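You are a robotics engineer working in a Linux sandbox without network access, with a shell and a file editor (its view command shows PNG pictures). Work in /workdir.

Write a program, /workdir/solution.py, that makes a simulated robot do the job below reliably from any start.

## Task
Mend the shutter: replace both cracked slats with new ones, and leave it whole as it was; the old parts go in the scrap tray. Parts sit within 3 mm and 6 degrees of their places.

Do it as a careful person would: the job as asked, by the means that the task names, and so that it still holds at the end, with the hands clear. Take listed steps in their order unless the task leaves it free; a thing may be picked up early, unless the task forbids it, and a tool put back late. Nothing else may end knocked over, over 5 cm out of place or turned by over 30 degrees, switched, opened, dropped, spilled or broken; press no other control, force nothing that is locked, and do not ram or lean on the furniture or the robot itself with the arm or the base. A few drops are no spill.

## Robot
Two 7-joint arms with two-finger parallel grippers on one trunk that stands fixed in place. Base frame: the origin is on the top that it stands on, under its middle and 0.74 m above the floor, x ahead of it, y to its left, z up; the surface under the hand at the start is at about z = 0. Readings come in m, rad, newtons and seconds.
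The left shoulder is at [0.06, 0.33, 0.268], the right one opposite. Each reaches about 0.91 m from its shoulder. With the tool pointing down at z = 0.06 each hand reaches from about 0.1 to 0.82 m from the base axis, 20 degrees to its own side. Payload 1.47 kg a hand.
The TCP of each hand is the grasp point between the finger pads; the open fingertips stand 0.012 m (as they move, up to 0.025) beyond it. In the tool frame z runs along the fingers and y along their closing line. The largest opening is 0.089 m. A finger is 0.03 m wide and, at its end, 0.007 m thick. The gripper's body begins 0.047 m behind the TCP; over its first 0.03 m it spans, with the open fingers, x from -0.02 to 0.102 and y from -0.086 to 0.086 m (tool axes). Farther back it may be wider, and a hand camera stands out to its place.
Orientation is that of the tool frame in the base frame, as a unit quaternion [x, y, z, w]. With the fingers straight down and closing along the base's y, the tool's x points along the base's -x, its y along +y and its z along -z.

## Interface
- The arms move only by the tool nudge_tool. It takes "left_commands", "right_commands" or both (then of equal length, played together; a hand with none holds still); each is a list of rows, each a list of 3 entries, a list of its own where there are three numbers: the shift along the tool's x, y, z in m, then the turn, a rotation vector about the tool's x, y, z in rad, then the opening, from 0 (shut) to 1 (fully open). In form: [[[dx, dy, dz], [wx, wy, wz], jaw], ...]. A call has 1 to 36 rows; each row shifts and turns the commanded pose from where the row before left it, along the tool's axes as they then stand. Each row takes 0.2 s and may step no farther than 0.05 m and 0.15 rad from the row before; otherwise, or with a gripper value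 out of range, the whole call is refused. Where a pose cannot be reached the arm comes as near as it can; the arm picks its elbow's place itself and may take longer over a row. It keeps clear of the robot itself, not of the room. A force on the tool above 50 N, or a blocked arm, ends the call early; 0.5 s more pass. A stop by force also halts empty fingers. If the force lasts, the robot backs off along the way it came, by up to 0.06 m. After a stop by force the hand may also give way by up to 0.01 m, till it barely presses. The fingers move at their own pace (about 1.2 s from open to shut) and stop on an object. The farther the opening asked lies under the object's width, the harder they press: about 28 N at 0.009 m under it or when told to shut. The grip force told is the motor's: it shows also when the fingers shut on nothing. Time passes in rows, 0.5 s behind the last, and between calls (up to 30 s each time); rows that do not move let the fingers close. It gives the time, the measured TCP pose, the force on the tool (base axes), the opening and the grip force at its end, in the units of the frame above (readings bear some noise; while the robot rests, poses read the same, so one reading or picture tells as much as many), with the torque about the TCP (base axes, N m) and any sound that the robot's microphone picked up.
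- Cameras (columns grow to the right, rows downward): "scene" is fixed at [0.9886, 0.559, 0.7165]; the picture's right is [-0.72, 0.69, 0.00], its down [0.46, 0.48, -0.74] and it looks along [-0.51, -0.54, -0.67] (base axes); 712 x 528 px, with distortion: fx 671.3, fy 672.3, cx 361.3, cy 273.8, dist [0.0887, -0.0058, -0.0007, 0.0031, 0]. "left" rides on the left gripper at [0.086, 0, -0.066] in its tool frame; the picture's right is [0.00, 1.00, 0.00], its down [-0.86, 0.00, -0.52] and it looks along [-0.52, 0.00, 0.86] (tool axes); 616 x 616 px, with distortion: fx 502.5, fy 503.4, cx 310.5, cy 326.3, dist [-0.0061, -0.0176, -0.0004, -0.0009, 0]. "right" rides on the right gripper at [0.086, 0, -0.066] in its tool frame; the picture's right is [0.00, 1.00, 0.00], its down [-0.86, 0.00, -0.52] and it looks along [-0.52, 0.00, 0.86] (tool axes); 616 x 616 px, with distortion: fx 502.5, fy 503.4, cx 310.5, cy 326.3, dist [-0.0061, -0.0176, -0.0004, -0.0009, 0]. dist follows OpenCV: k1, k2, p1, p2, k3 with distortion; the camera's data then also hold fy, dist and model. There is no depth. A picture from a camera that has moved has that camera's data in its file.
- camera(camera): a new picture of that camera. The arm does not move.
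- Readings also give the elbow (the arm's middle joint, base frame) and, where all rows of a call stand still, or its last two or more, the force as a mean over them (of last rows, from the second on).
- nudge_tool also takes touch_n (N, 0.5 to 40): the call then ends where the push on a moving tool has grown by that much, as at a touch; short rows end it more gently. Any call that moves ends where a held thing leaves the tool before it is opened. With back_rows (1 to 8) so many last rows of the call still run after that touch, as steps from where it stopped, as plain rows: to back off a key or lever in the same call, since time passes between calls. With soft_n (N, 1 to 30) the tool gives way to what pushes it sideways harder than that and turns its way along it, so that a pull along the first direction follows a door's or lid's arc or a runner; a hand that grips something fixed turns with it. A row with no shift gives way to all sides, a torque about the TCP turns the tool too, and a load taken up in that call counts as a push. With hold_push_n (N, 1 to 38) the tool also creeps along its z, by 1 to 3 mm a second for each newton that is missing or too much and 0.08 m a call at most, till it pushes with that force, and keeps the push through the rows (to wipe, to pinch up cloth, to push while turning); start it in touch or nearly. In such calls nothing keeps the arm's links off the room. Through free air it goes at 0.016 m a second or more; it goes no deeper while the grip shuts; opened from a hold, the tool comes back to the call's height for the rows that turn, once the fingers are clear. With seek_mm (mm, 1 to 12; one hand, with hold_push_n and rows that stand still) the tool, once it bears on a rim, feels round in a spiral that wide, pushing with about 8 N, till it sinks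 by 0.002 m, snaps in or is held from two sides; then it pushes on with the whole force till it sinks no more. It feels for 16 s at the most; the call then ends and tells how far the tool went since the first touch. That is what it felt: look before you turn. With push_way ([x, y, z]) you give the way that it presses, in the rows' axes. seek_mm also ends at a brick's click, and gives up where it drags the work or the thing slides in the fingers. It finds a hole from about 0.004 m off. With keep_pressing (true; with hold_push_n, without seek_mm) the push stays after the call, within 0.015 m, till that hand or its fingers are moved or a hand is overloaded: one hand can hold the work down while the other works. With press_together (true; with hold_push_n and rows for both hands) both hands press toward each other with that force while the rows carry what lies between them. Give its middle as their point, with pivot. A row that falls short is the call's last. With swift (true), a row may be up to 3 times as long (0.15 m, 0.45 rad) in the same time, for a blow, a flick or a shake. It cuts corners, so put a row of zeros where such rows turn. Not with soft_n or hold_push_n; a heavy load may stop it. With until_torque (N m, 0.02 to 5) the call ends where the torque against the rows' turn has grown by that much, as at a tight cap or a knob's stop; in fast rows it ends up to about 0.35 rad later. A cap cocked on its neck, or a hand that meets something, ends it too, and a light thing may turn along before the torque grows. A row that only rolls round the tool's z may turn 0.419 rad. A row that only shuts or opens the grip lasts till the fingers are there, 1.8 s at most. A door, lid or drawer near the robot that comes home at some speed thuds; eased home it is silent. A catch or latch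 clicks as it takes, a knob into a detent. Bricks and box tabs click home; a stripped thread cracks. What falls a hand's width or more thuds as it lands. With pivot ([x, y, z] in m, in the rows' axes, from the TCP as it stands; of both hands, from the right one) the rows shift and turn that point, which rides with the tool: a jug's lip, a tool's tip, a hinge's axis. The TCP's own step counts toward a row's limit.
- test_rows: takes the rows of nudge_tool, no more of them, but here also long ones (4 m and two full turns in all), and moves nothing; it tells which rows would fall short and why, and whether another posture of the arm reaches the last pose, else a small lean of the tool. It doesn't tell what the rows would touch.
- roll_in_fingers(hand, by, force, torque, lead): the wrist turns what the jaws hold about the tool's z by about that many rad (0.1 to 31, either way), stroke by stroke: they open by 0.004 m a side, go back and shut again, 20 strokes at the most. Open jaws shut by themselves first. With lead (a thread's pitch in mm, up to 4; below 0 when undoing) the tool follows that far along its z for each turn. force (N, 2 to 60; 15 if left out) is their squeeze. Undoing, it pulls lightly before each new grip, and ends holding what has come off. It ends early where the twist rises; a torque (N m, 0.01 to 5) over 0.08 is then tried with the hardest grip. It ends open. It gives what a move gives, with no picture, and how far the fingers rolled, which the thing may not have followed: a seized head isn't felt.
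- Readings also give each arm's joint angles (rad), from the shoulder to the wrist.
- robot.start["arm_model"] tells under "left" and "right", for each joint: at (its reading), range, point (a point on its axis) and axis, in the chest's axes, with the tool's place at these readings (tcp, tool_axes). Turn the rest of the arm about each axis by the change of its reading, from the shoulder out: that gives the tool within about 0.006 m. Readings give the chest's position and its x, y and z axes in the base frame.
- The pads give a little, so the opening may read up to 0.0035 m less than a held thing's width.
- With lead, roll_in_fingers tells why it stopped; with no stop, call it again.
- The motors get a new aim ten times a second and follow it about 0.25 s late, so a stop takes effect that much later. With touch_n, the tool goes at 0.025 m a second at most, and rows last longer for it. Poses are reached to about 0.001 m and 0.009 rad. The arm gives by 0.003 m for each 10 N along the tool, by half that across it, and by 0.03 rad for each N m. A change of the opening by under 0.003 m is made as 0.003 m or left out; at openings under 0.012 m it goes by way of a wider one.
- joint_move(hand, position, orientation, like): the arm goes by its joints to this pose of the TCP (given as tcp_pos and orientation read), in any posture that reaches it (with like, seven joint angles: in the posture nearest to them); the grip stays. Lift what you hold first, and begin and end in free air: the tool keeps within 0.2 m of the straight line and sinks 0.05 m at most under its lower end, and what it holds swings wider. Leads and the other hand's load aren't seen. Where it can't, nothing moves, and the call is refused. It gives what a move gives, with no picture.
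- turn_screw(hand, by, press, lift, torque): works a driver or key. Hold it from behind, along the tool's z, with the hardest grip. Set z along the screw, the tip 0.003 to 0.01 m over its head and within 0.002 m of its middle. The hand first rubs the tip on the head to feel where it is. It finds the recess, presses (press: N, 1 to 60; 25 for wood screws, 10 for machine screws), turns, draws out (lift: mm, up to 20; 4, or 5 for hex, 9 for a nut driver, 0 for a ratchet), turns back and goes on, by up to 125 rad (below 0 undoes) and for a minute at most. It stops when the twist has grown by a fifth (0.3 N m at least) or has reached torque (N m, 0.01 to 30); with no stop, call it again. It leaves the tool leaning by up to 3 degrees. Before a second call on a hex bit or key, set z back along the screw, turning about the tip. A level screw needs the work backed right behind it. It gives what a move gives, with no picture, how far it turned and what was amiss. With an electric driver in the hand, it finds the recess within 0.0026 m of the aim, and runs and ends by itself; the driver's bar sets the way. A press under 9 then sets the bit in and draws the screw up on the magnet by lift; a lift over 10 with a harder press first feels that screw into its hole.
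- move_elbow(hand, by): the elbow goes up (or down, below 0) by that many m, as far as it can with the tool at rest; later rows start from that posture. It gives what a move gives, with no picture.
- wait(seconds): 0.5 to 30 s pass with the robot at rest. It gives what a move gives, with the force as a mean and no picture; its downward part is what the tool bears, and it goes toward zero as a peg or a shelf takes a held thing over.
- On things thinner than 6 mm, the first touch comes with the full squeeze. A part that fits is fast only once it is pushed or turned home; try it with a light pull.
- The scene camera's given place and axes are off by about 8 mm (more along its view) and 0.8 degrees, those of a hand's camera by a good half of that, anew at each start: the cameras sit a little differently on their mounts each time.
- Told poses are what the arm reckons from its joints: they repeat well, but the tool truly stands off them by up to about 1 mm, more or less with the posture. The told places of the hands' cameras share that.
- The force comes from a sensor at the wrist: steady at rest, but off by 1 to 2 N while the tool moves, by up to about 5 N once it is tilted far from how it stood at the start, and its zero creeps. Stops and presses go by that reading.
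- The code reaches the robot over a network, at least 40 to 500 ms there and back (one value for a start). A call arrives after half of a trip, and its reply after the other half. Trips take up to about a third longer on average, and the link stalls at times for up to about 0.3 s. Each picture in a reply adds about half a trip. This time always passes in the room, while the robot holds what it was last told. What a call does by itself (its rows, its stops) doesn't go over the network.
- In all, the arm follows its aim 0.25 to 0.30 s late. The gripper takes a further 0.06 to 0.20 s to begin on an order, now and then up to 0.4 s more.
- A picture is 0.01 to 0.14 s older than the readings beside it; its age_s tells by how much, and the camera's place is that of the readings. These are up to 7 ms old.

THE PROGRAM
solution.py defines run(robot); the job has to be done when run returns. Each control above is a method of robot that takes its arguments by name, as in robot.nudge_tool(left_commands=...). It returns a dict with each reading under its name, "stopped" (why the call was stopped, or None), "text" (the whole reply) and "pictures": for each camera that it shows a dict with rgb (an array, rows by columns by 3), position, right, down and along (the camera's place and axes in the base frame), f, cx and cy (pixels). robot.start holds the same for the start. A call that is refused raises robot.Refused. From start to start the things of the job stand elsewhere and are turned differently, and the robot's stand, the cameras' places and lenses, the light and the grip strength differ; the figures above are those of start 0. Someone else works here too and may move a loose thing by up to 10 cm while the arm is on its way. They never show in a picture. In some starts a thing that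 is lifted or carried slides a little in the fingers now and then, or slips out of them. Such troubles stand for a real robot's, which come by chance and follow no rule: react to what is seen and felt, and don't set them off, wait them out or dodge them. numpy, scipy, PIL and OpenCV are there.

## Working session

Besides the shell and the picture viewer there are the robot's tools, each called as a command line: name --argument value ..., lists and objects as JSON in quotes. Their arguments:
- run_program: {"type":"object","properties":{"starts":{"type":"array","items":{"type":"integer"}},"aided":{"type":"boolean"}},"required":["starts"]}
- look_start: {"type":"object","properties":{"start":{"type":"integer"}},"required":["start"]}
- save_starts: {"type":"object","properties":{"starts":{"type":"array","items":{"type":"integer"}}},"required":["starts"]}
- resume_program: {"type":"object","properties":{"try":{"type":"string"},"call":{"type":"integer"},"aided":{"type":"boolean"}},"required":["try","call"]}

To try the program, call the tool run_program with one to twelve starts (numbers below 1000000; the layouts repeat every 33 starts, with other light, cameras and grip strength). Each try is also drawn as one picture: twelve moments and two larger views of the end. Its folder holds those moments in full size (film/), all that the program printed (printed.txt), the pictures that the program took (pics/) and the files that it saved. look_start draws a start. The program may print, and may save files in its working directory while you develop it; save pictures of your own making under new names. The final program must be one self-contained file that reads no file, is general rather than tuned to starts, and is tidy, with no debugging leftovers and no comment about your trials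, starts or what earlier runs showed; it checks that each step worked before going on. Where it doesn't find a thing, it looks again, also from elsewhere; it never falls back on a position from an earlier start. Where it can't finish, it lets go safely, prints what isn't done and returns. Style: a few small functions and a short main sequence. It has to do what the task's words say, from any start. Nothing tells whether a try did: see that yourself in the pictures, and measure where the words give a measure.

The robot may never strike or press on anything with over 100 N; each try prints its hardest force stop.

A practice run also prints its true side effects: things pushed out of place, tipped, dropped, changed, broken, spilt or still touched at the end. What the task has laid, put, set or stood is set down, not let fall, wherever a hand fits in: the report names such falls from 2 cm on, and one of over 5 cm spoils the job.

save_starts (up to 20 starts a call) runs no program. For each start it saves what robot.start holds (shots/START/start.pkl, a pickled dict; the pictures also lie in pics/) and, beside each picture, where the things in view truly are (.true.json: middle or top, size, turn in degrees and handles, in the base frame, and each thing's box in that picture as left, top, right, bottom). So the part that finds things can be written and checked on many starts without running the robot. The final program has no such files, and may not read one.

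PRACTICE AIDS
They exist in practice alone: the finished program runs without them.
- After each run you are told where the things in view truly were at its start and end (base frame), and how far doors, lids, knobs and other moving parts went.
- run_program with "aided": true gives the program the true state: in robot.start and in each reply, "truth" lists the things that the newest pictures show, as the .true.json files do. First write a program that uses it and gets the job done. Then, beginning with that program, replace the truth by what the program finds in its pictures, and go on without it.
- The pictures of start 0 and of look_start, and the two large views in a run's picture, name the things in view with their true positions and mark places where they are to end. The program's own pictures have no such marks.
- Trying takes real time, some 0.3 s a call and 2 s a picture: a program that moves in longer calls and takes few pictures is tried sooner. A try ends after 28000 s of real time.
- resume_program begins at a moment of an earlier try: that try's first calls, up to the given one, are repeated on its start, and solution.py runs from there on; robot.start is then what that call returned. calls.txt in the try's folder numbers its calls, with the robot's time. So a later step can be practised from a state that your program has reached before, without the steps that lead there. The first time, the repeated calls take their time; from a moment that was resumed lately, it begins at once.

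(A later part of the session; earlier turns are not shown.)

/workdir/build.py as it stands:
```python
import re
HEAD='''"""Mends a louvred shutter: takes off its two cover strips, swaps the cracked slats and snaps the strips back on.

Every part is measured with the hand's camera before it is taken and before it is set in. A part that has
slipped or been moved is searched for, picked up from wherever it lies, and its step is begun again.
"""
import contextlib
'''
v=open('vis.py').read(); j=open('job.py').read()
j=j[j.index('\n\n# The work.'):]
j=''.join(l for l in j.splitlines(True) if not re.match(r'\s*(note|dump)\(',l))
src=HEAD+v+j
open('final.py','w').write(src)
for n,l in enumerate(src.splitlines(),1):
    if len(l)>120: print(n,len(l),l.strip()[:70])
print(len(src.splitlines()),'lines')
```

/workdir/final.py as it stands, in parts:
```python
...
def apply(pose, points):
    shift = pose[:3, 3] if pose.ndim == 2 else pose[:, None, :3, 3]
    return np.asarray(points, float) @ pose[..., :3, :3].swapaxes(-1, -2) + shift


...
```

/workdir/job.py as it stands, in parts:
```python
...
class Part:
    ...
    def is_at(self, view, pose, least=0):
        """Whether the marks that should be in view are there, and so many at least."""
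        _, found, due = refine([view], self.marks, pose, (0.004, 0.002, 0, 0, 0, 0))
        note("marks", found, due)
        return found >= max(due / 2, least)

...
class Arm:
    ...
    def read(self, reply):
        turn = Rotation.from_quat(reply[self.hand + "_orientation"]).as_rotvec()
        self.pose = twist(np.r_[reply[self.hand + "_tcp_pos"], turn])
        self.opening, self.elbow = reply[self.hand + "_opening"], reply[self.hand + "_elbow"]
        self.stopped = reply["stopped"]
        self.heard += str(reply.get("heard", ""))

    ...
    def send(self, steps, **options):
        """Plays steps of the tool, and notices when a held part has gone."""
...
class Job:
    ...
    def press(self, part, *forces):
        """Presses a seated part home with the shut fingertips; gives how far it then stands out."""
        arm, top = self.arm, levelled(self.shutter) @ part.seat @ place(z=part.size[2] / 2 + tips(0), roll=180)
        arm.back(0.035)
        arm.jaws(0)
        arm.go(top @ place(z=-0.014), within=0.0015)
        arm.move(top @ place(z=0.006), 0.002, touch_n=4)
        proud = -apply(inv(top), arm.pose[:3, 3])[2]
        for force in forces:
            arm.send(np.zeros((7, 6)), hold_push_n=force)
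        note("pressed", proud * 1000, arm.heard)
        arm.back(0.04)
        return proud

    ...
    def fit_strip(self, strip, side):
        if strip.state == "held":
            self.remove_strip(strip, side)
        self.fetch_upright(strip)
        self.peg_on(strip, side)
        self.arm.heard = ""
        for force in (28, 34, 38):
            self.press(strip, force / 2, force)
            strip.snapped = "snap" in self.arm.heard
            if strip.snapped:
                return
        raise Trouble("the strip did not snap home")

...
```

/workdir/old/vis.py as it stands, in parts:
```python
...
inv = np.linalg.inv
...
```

```bash
cd /workdir && sed -n 345,532p job.py
```

```text
        grasp = self.plan(part, boxes, heading) if part.misses % 4 else None
        if grasp is None:
            self.drag(part, boxes, heading)
            raise Trouble("the fingers have no room round the part")
        part.pose, tool, self.width = grasp
        self.go(tool @ place(z=-0.08))
        self.go(tool @ place(z=-0.025), within=0.0015)
        check(part.misses > 1 or part.is_at(self.look(), part.pose), "the part is not where it was seen")
        on_its_side = abs(tool[:3, 1] @ part.pose[:3, 1]) < 0.7
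        self.move(tool @ place(z=0.0025 * on_its_side), 0.004, touch_n=4)
        check(apart(self.pose, tool) < 0.006, "the fingers met something")
        if self.stopped:
            self.back(0.001)
        self.close_on(part, 1 + on_its_side)
        part.misses = 0

    def close_on(self, part, axis=1):
        """Grips the part across one of its axes, which the fingers turn and centre between them."""
        part.state = "lost"
        self.grip(part.size[axis])
        x, _, z = apply(inv(self.pose), part.pose[:3, 3])
        part.held, part.arm, part.state = place(roll=90 * (axis - 1)) @ place(-x, 0, z, roll=180), self, "held"

    def lift(self, part):
        low = part.lowest(self.pose @ inv(part.held))
        self.back(max(CARRY_Z - low, 0.002) / -self.pose[2, 2], 0.005, touch_n=6)
        if self.stopped:
            part.pose, part.state = self.pose @ inv(part.held), "lost"
            raise Trouble("the part is caught")

    def put_down(self, part, pose):
        """Lowers the held part until it rests at about that pose, and lets it go."""
        self.go(raised(pose @ part.held, 0.035))
        self.move(raised(pose @ part.held, -0.008), 0.004, touch_n=3)
        self.jaws(self.opening + (0.011 if part.upright() else 0.005))
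        part.pose, part.state = pose, "lying"
        self.back(0.035)
        self.rise(0.15)


class Job:
    """What is known of the shutter and its parts, and the steps that mend it."""

    def __init__(self, robot):
        self.robot, self.arm, self.helper = robot, Arm(robot, "left"), Arm(robot, "right")
        self.strips = {side: Strip(seat) for side, seat in STRIP_SEATS.items()}
        self.slats, self.spares = [Slat(seat) for seat in SLAT_SEATS], [Slat(), Slat()]
        self.parts = [*self.strips.values(), *self.slats, *self.spares]
        self.shutter = self.tray = None

    # Seeing.

    def over(self, x, y, z, yaw=0, roll=0):
        """The pose of a tool that points down at a place in the shutter's frame."""
        return self.shutter @ place(x, y, z, roll=roll) @ place(yaw=yaw, roll=180)

    def heading(self):
        """The side to which the tools' x points, so that the wrists have room to turn."""
        return self.shutter[:3, :2].sum(1)

    def whites(self, without, frame=FRAME):
        """The frame and the parts as boxes, but for one part."""
        return ([(self.shutter @ pose, size) for pose, size in frame]
                + [(part.pose, part.size) for part in self.parts if part is not without])

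    def obstacles(self, without, frame=FRAME):
        return ([(self.shutter @ pose, size) for pose, size in FIXTURES]
                + [(self.tray @ pose, size) for pose, size in TRAY] + self.whites(without, frame))

    def set_shutter(self, pose):
        self.shutter = pose
        for part in self.parts:
            if part.state == "seated":
                part.pose = pose @ part.seat

    def survey(self):
        """Finds the shutter, calibrates the hand's camera on it and gives the cracked slats."""
        self.helper.unwind(PARK)
        views = [View(picture) for picture in self.robot.start["pictures"].values()]
        for _ in range(3):
            self.shutter, score = match(views, BOARD_LOOK, place(0.45), 0.4, range(-180, 180, 3), 0.008)
            note("coarse", self.shutter, score)
            self.arm.unwind(self.over(0.03, 0.07, 0.3))
            views = []
            for spot in OVERVIEWS:
                self.arm.go(self.over(*spot))
                views.append(self.arm.look())
            pose, _ = match(views, FRAME_LOOK, self.shutter, 0.04, range(-4, 5), 0.002)
            pose, quality = fit(views, shutter_outline((1, -1), ()), [pose], (0.01, 0.01, 0.001, 0.001, 0.001, 0.03),
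                                reaches=(20, 10, 5, 3, 3), mount_slack=(0.005,) * 3 + (0.01,) * 3)
            note("survey", pose, quality, untwist(views[0].mount) * 1000)
            cracked = [slat for slat in self.slats if marred(views[0], pose @ slat.seat)]
            if quality > 0.7 and len(cracked) == 2:
                break
            views.append(View(self.robot.camera(camera="scene")["pictures"]["scene"]))
        else:
            raise Trouble("no shutter with two cracked slats is to be seen")
        self.arm.mount, self.tray = views[0].mount, pose @ place(0.01, -0.31)
        self.set_shutter(pose)
        for slat, spot in zip(self.spares, RACK_SPOTS):
            slat.pose = pose @ spot
        for slat in cracked:
            slat.cracked, slat.grasp = True, place(-0.055) @ Slat.grasp
        return cracked

    def inspect(self):
        """Looks the mended shutter over from well above it."""
        self.arm.jaws(OPEN)
        self.arm.rise(0.2)
        self.arm.unwind(self.over(0.03, 0.07, 0.3))
        self.arm.go(self.over(*OVERVIEWS[0]))
        view = self.arm.look()
        self.sight_shutter(view)
        check(not any(marred(view, self.shutter @ seat) for seat in SLAT_SEATS), "a slat does not look sound")

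    def sight_shutter(self, view, sides=(1, -1)):
        covered = [side for side in sides if self.strips[side].state == "seated"]
        outline = shutter_outline(covered, set(sides) - set(covered))
        pose, quality = fit([view], outline, [self.shutter], (0.004, 0.004, 0.001, 0.002, 0.002, 0.015),
                            reaches=(16, 8, 3))
        note("shutter", pose, quality)
        check(quality > 0.5, "the shutter is not where it was")
        self.set_shutter(pose)

    def find_tray(self, views):
        """Updates the place of the tray and of what lies in it; gives the share of its outline that fits."""
        guesses = [self.tray, match(views, TRAY_LOOK, self.tray, 0.12, range(-40, 41, 2), 0.003)[0]]
        pose, quality = fit(views, tray_outline, guesses, (0.01, 0.01, 0.001, 0.002, 0.002, 0.1), tone="red")
        note("tray", pose, quality)
        if quality > 0.35:
            for part in self.parts:
                if part.state == "scrapped":
                    part.pose = levelled(pose) @ inv(self.tray) @ part.pose
            self.tray = levelled(pose)
        return quality

    def sight_tray(self):
        """Looks at the tray, from farther off if need be; gives the view."""
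        for height in (0.1, 0.17, 0.24):
            self.arm.go(self.tray @ place(-0.01, 0.03 + 0.7 * height, height, roll=145))
            view = self.arm.look()
            if self.find_tray([view]) > 0.5:
                return view
        raise Trouble("the scrap tray is not to be seen")

    def sight_held(self, part, view):
        """Measures how the part sits in the left hand, where it may have slid; tells whether it shows there."""
        pose, seen = part.measure(view, self.arm.pose @ inv(part.held))
        part.held = inv(pose) @ self.arm.pose
        return seen

    def sight_lying(self, part, view):
        """Looks for the part where it was left, and searches for it if it is not there."""
        upward = np.abs(part.pose[2, :3]) > 0.7
        slack = np.r_[np.where(upward, 0.001, 0.01), 0.03, np.where(upward[1:], 0.05, 0.003)]
        pose, quality = fit([view], part.outline, lengthwise(part.pose, 1), slack)
        note("lying", pose, quality)
        if quality > 0.75:
            part.pose, part.state = pose, "found"
        else:
            self.search(part)

    def scan(self, part, guess):
        """Searches round a guessed pose from several sides; gives the best pose and its score."""
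        x, y, _ = apply(inv(self.shutter), guess[:3, 3])
        views = self.arm.look_at(self.shutter @ place(np.clip(x, -0.06, 0.1), np.clip(y, -0.3, 0.36)))
        check(views, "the hand's camera cannot get there")
        if y < -0.14:
            self.find_tray(views)
        board = (self.shutter @ SEARCH_AREA[0], SEARCH_AREA[1])
        cracked = [(slat.pose, slat.size) for slat in self.slats if slat.cracked and slat is not part]
        news = [view.news(board, self.whites(part), cracked) for view in views]
        pose, score = hunt(views, news, self.obstacles(part, GROOVED), part, levelled(guess))
        note("scan", pose, score)
        dump(views=views, cracked=cracked, is_cracked=part.cracked, solid=self.obstacles(part, GROOVED), board=board, boxes=self.whites(part), size=part.size, centre=levelled(guess), pose=pose)
        return pose, score

    def search(self, part):
        """Looks round the part's last place, then all over the board, until a find is clear or has been confirmed."""
        nearby = [self.shutter @ place(0, y) @ inv(self.shutter) @ part.pose for y in (0, -0.12, 0.12)]
        part.state, finds = "lost", []
        for guess in nearby + [self.shutter @ place(0.02, y) for y in (-0.25, -0.08, 0.1, 0.28)]:
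            finds.append(self.scan(part, guess))
            pose, score = finds[-1]
            if score > 0.9 and norm(pose[:2, 3] - guess[:2, 3]) < 0.06:
                break
            if score > 0.06:
                finds.append(self.scan(part, pose))
```

```bash
cd /workdir && cat devsolution.py dropsolution.py; cat devlib.py; ls runs | tail -30
```

```text
import sys; sys.path.insert(0,'/workdir')
import job, dbg
job.note=dbg.note; job.dump=dbg.dump
def run(robot):
    job.run(dbg.Spy(robot))
import sys; sys.path.insert(0,'/workdir')
import job, dbg
job.note=dbg.note; job.dump=dbg.dump
def run(robot):
    seed=int(abs(robot.start['left_tcp_pos'][0]*1e4+robot.start['right_tcp_pos'][1]*1e6))+int(robot.start['pictures']['scene']['rgb'].sum())
    job.run(dbg.Spy(robot, dbg.Dropper(seed,0.2,3)))
import numpy as np, pickle
from scipy.spatial.transform import Rotation as Rot
np.set_printoptions(precision=4,suppress=True,linewidth=200)
def rot(axis,deg): return Rot.from_rotvec(np.radians(deg)*np.eye(3)['xyz'.index(axis)]).as_matrix()
DOWN=np.diag([-1.,1,-1])
class Arm:
    def __init__(s,robot,hand):
        s.robot=robot; s.hand=hand; s.take(robot.start); s.jaw=min(1,s.r[hand+'_opening']/0.089)
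        s.ap,s.aR=s.p.copy(),s.R.copy(); s.n=0
    def take(s,r):
        s.r=r; s.p=np.array(r[s.hand+'_tcp_pos']); s.R=Rot.from_quat(r[s.hand+'_orientation']).as_matrix()
        s.f=np.array(r[s.hand+'_ft_force']); s.t=np.array(r[s.hand+'_ft_torque']); return r
    def rows(s,p,R,step=0.04,turn=0.14):
        w=Rot.from_matrix(s.aR.T@R).as_rotvec(); d=p-s.ap
        n=int(max(1,np.ceil(np.linalg.norm(d)/step),np.ceil(np.linalg.norm(w)/turn)))
        return [[(Rot.from_rotvec(w*k/n).as_matrix().T@s.aR.T@d/n).tolist(),(w/n).tolist(),s.jaw] for k in range(n)]
    def play(s,rows,**kw):
        for k in range(0,len(rows),36):
            r=s.take(s.robot.nudge_tool(**{s.hand+'_commands':rows[k:k+36]},**kw))
            if r['stopped']: break
        return r
    def show(s,tag):
        r=s.r
        extra=[l for l in r['text'].split('\n') if ':' not in l or l.split(':')[0] not in r and not l.startswith(('left joints','right joints','stopped'))]
        print(f"{tag:9s}{s.hand[0]} t={r['time_s']:.0f} p={s.p} e={np.round((s.p-s.ap)*1000,1)} a={np.round(np.degrees(Rot.from_matrix(s.R@s.aR.T).as_rotvec()),1)} f={s.f} tq={s.t} o={r[s.hand+'_opening']} {r.get('heard','')} {(r['stopped'] or '')[:150]} {extra or ''}")
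    def go(s,p,R=None,tag='',step=0.04,turn=0.14,**kw):
        R=s.aR if R is None else R; p=np.array(p,float); p0=s.ap
        r=s.play(s.rows(p,R,step,turn),**kw)
        s.ap,s.aR=p,R
        if r['stopped']:
            if 'as much as was asked' in r['stopped']:
                d=(p-p0)/np.linalg.norm(p-p0); s.ap=p0+d*((s.p-p0)@d)
            else: s.ap,s.aR=s.p.copy(),s.R.copy()
        s.show(tag); return r
    def along(s,dz,tag='',**kw): return s.go(s.ap+s.aR[:,2]*dz,None,tag,**kw)
    def grip(s,w,tag='grip'):
        s.jaw=w/0.089
        s.play([[[0,0,0],[0,0,0],s.jaw]]); s.show(tag)
    def snap(s,name,cam=None):
        r=s.robot.camera(camera=cam or s.hand); pickle.dump(r,open(f'{name}.pkl','wb')); return r
def board(truth):
    st=[t for t in truth if t['name']=='cover strip']
    c=np.mean([t['centre'] for t in st],0); c[2]=0
    return c,rot('z',st[0]['yaw']-90)
023_start100
023_start110
024_start101
024_start102
024_start103
024_start104
024_start105
024_start106
024_start107
024_start108
024_start109
024_start111
024_start112
024_start113
025_start101
025_start107
025_start108
025_start110
026_start114
026_start115
026_start116
026_start117
026_start118
026_start119
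026_start120
026_start121
026_start122
026_start123
026_start124
026_start125
```

```bash
cd /workdir && grep -n -i "press" runs/026_start120/log.txt | cut -c1-260 | tail -30; cat runs/026_start120/printed.txt | tail; cat dbg.py
```

```text
165:111 l t=195 fit_slat>press>back p=[0.4697, -0.0145, 0.0741] f=[3.2, 0.6, -0.2] o=0.02  
166:112 l t=196 fit_slat>press>jaws p=[0.4701, -0.0147, 0.0744] f=[3.3, 1.0, -0.1] o=0.0  
167:113 l t=197 fit_slat>press>go p=[0.4651, -0.0072, 0.0763] f=[4.1, 0.6, -0.1] o=0.0  
168:114 l t=199 fit_slat>press p=[0.4589, -0.0141, 0.0642] f=[3.5, 1.3, 0.9] o=0.0  STOP TOUCH
169:    # pressed -1.233 poppop
170:115 l t=200 fit_slat>press>back p=[0.4746, 0.0026, 0.0972] f=[3.6, 0.6, -0.1] o=0.0  
232:152 l t=250 fit_slat>press>back p=[0.5067, 0.0064, 0.0764] f=[3.4, 0.7, -0.1] o=0.02  
233:153 l t=251 fit_slat>press>jaws p=[0.5068, 0.0061, 0.0766] f=[3.5, 0.5, 0.0] o=0.0  
234:154 l t=252 fit_slat>press>go p=[0.4934, 0.0198, 0.0762] f=[3.5, 0.5, -0.1] o=0.0  
235:155 l t=254 fit_slat>press p=[0.4884, 0.0143, 0.0631] f=[3.7, 1.3, 1.1] o=0.0  STOP TOUCH
236:    # pressed -1.537 poppop
237:156 l t=255 fit_slat>press>back p=[0.5045, 0.0313, 0.0956] f=[3.5, 0.4, -0.2] o=0.0  
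265:175 l t=281 fit_strip>press>back p=[0.4206, 0.0733, 0.1077] f=[0.5, 0.1, 0.1] o=0.0368  
266:176 l t=282 fit_strip>press>jaws p=[0.4209, 0.073, 0.1078] f=[0.5, 0.1, 0.3] o=0.0  
267:177 l t=283 fit_strip>press>go p=[0.3932, 0.0466, 0.0969] f=[0.2, 0.0, 0.7] o=0.0  
268:178 l t=286 fit_strip>press p=[0.394, 0.0456, 0.0847] f=[0.1, 0.0, 1.0] o=0.0  STOP TOUCH
269:179 l t=288 fit_strip>press p=[0.3943, 0.0454, 0.0845] f=[-5.5, 4.4, 14.5] o=0.0  
270:180 l t=289 fit_strip>press p=[0.3945, 0.0453, 0.0835] f=[-0.5, 0.8, 2.0] o=0.0 snap STOP stopped in row 4 (left hand): the force on the tool passed its limit at 50 N (the readings are from after the stop); the commanded pose is now the measured one
271:    # pressed 1.200 snap
272:181 l t=290 fit_strip>press>back p=[0.3944, 0.0453, 0.1233] f=[0.1, 0.3, 0.1] o=0.0  
301:199 l t=313 fit_strip>press>back p=[0.5472, -0.0507, 0.1094] f=[0.4, -0.1, 0.2] o=0.0368  
302:200 l t=314 fit_strip>press>jaws p=[0.5473, -0.0511, 0.1097] f=[0.6, 0.0, 0.3] o=0.0  
303:201 l t=315 fit_strip>press>go p=[0.5194, -0.0795, 0.0976] f=[0.5, 0.4, 0.4] o=0.0  
304:202 l t=318 fit_strip>press p=[0.5198, -0.0803, 0.085] f=[0.6, 0.0, 0.9] o=0.0  STOP TOUCH
305:203 l t=320 fit_strip>press p=[0.5201, -0.0805, 0.0847] f=[-4.8, 4.2, 14.3] o=0.0  
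306:204 l t=322 fit_strip>press p=[0.5208, -0.0804, 0.0837] f=[-9.1, 9.4, 27.7] o=0.0 snap 
307:    # pressed 1.500 snap
308:205 l t=323 fit_strip>press>back p=[0.5187, -0.0794, 0.1046] f=[0.8, 0.0, 0.2] o=0.0  
Trouble in fit_slat: the part is not where it was seen.
Done: both cracked slats are replaced and lie in the scrap tray, and the cover strips are back on.
"""Development wrapper: logs every call, and the truth where there is one. The program itself never sees the truth."""
import numpy as np, pickle, sys, builtins, time
np.set_printoptions(precision=4,suppress=True,linewidth=200)
def print(*a):
    with open('log.txt','a') as f: builtins.print(*a,file=f)
SPY=None
class Spy:
    def __init__(s,robot,drop=None):
        global SPY; SPY=s
        s.r=robot; s.start=dict(robot.start); s.Refused=robot.Refused; s.n=0; s.known=[]; s.drop=drop; s.T=None; s.last=None
        s.truth(s.start.pop('truth',None))
    def truth(s,T):
        if T: s.T=T
        for t in T or []:
            if 'centre' not in t or 'yaw' not in t or t['centre'][2]<-0.1 and 'sl' not in t['name'] and 'strip' not in t['name']: continue
            same=[k for k in s.known if k['name']==t['name'] and np.linalg.norm(np.subtract(k['centre'],t['centre']))<0.0025 and abs(k['tilt']-t['tilt'])<4]
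            if not same:
                if s.n: print('      TRUE',t['name'],t['centre'],'yaw',t['yaw'],'tilt',t['tilt'],t['foot_top_z'])
                s.known.append(t)
    def __getattr__(s,name):
        def call(**kw):
            s.n+=1
            f=sys._getframe(1); names=[]
            while f and f.f_code.co_name not in('run','mend'): names.append(f.f_code.co_name); f=f.f_back
            where='>'.join(n for n in names[::-1] if n not in('send','move','insist','<listcomp>','<dictcomp>','<lambda>','<genexpr>'))
            r=s.drop(s,where,kw) if s.drop and name=='nudge_tool' else None
            if r is None: r=getattr(s.r,name)(**kw)
            if name=='camera':
                pickle.dump(dict(r,last=s.last),open(f'p{s.n:03d}.pkl','wb')); print(f'{s.n:3d} PIC {kw["camera"]} {where}')
            else:
                h='left' if 'left_commands' in kw or kw.get('hand')=='left' else 'right'
                if h+'_tcp_pos' in r:
                    s.last={k:v for k,v in r.items() if k not in('text','pictures','truth')}
                    st=r['stopped'] or ''
                    if 'as much as was asked' in st: st='TOUCH'
                    print(f"{s.n:3d} {h[0]} t={r['time_s']:.0f} {where} p={r[h+'_tcp_pos']} f={r[h+'_ft_force']} o={r[h+'_opening']} {r.get('heard','')} {st and 'STOP '+st}")
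                else: print(s.n,name,r['text'])
                if 'left_elbow' in r:
                    with open('joints.txt','a') as f: builtins.print(repr((s.n,where,r['left_joint angles'],r['right_joint angles'])),file=f)
            r=dict(r); s.truth(r.pop('truth',None))
            return r
        return call
def note(*a):
    out=[]
    for x in a:
        if isinstance(x,np.ndarray) and x.shape==(4,4):
            from scipy.spatial.transform import Rotation
            out.append(f"{x[:3,3]} ypr={np.round(Rotation.from_matrix(x[:3,:3]).as_euler('ZXY',degrees=True),2)}")
        elif isinstance(x,(float,np.floating)): out.append(f'{x:.3f}')
        else: out.append(str(x))
    print('    #',*out)
def dump(views,**k):
    pickle.dump(dict(k,views=[(v.lens,v.mount) for v in views],truth=SPY.T),open(f'h{SPY.n:03d}.pkl','wb'))
class Dropper:
    """Test rig: lets go of the carried part at a random row, to exercise the recovery."""
    def __init__(s,seed,chance,most=99,only=''): s.g=np.random.default_rng(seed); s.chance=chance; s.left=most; s.only=only
    def __call__(s,spy,where,kw):
        import re
        rows=kw.get('left_commands')
        if not rows or not spy.last or rows[0][2]>0 or spy.last['left_opening']<0.004 or len(kw)>1 or not s.left: return
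        if any(w in where for w in('jaws','regrasp','let_go','press')) or not re.search(s.only,where): return
        if where.endswith('pull>back') : return
        length=sum(np.linalg.norm(r[0]) for r in rows)
        if s.g.random()>s.chance*(length+0.02)/0.3: return
        s.left-=1; k=int(s.g.integers(len(rows))); w=(spy.last['left_opening']+0.012)/0.089
        print('    DROP',where,k,'of',len(rows))
        spy.r.nudge_tool(left_commands=rows[:k]+[[r[0],r[1],w] for r in rows[k:k+3]])
        spy.r.nudge_tool(left_commands=[[[0,0,-0.03],[0,0,0],w]])
        r=dict(spy.r.nudge_tool(left_commands=[[[0,0,0],[0,0,0],0]])); r['stopped']='the held thing left the tool'
        return r
```

```bash
cd /workdir && sed -n 322,346p job.py
```

```text
            blocked = share_inside(moving + way * np.linspace(0.25, 1, 4)[:, None, None])
            effort = 0.6 * norm(shift) + 0.005 * self.strain(place(*way) @ tool)
            return share_inside(around + way) + 20 * blocked + effort + RANDOM.normal(0, 0.002)

        shifts = lattice(np.linspace(-0.06, 0.06, 5), np.linspace(-0.04, 0.04, 21), [0])
        return min((shift for shift in shifts if norm(shift) > 0.005), key=cost)

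    def drag(self, part, boxes, heading):
        """Draws a part that the fingers cannot get round into the open, with the shut fingertips."""
        level = levelled(part.pose)
        level = level if level[:3, 0] @ heading > 0 else level @ place(yaw=180)
        tool = level @ place(z=max(part.lowest(part.pose) + 0.004, part.pose[2, 3]) + tips(0), roll=180)
        shift, self.width = self.way_out(part, tool, boxes), 0
        note("drag", shift)
        self.go(raised(tool, 0.08))
        self.go(raised(tool, 0.03))
        self.move(raised(tool, -0.01), 0.004, touch_n=3)
        self.move(self.pose @ place(*shift), 0.002, hold_push_n=4)
        self.rise(0.15)

    def pick(self, part, boxes, heading):
        """Grips a part that lies loose; one that leaves no room or keeps being missed is shifted first."""
        part.misses += 1
        grasp = self.plan(part, boxes, heading) if part.misses % 4 else None
        if grasp is None:
```

```bash
cd /workdir && cp job.py old/job_f.py && cp vis.py old/vis_f.py && cp final.py old/final_f.py && python - <<'E'
s=open('job.py').read()
def rep(a,b):
    global s
    assert s.count(a)==1,(a,s.count(a))
    s=s.replace(a,b)
rep("0.005, touch_n=6)","0.005, touch_n=10)")
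rep("max(due / 2, least)","max(0.4 * due, least)")
rep('''"""Presses a seated part home with the shut fingertips; gives how far it then stands out."""''',
    '''"""Feels how far a seated part stands out, then presses it with each force in turn until it snaps."""''')
rep('''        proud = -apply(inv(top), arm.pose[:3, 3])[2]
        for force in forces:
            arm.send(np.zeros((7, 6)), hold_push_n=force)
''','''        proud, arm.heard = -apply(inv(top), arm.pose[:3, 3])[2], ""
        for force in forces:
            if "snap" not in arm.heard:
                arm.send(np.zeros((7, 6)), hold_push_n=force)
''')
rep('''        self.arm.heard = ""
        for force in (28, 34, 38):
            self.press(strip, force / 2, force)
''','''        for _ in range(3):
            self.press(strip, *range(8, 39, 5))
''')
open('job.py','w').write(s)
E
python build.py && cp dropsolution.py solution.py
```

```text
1121 lines
```

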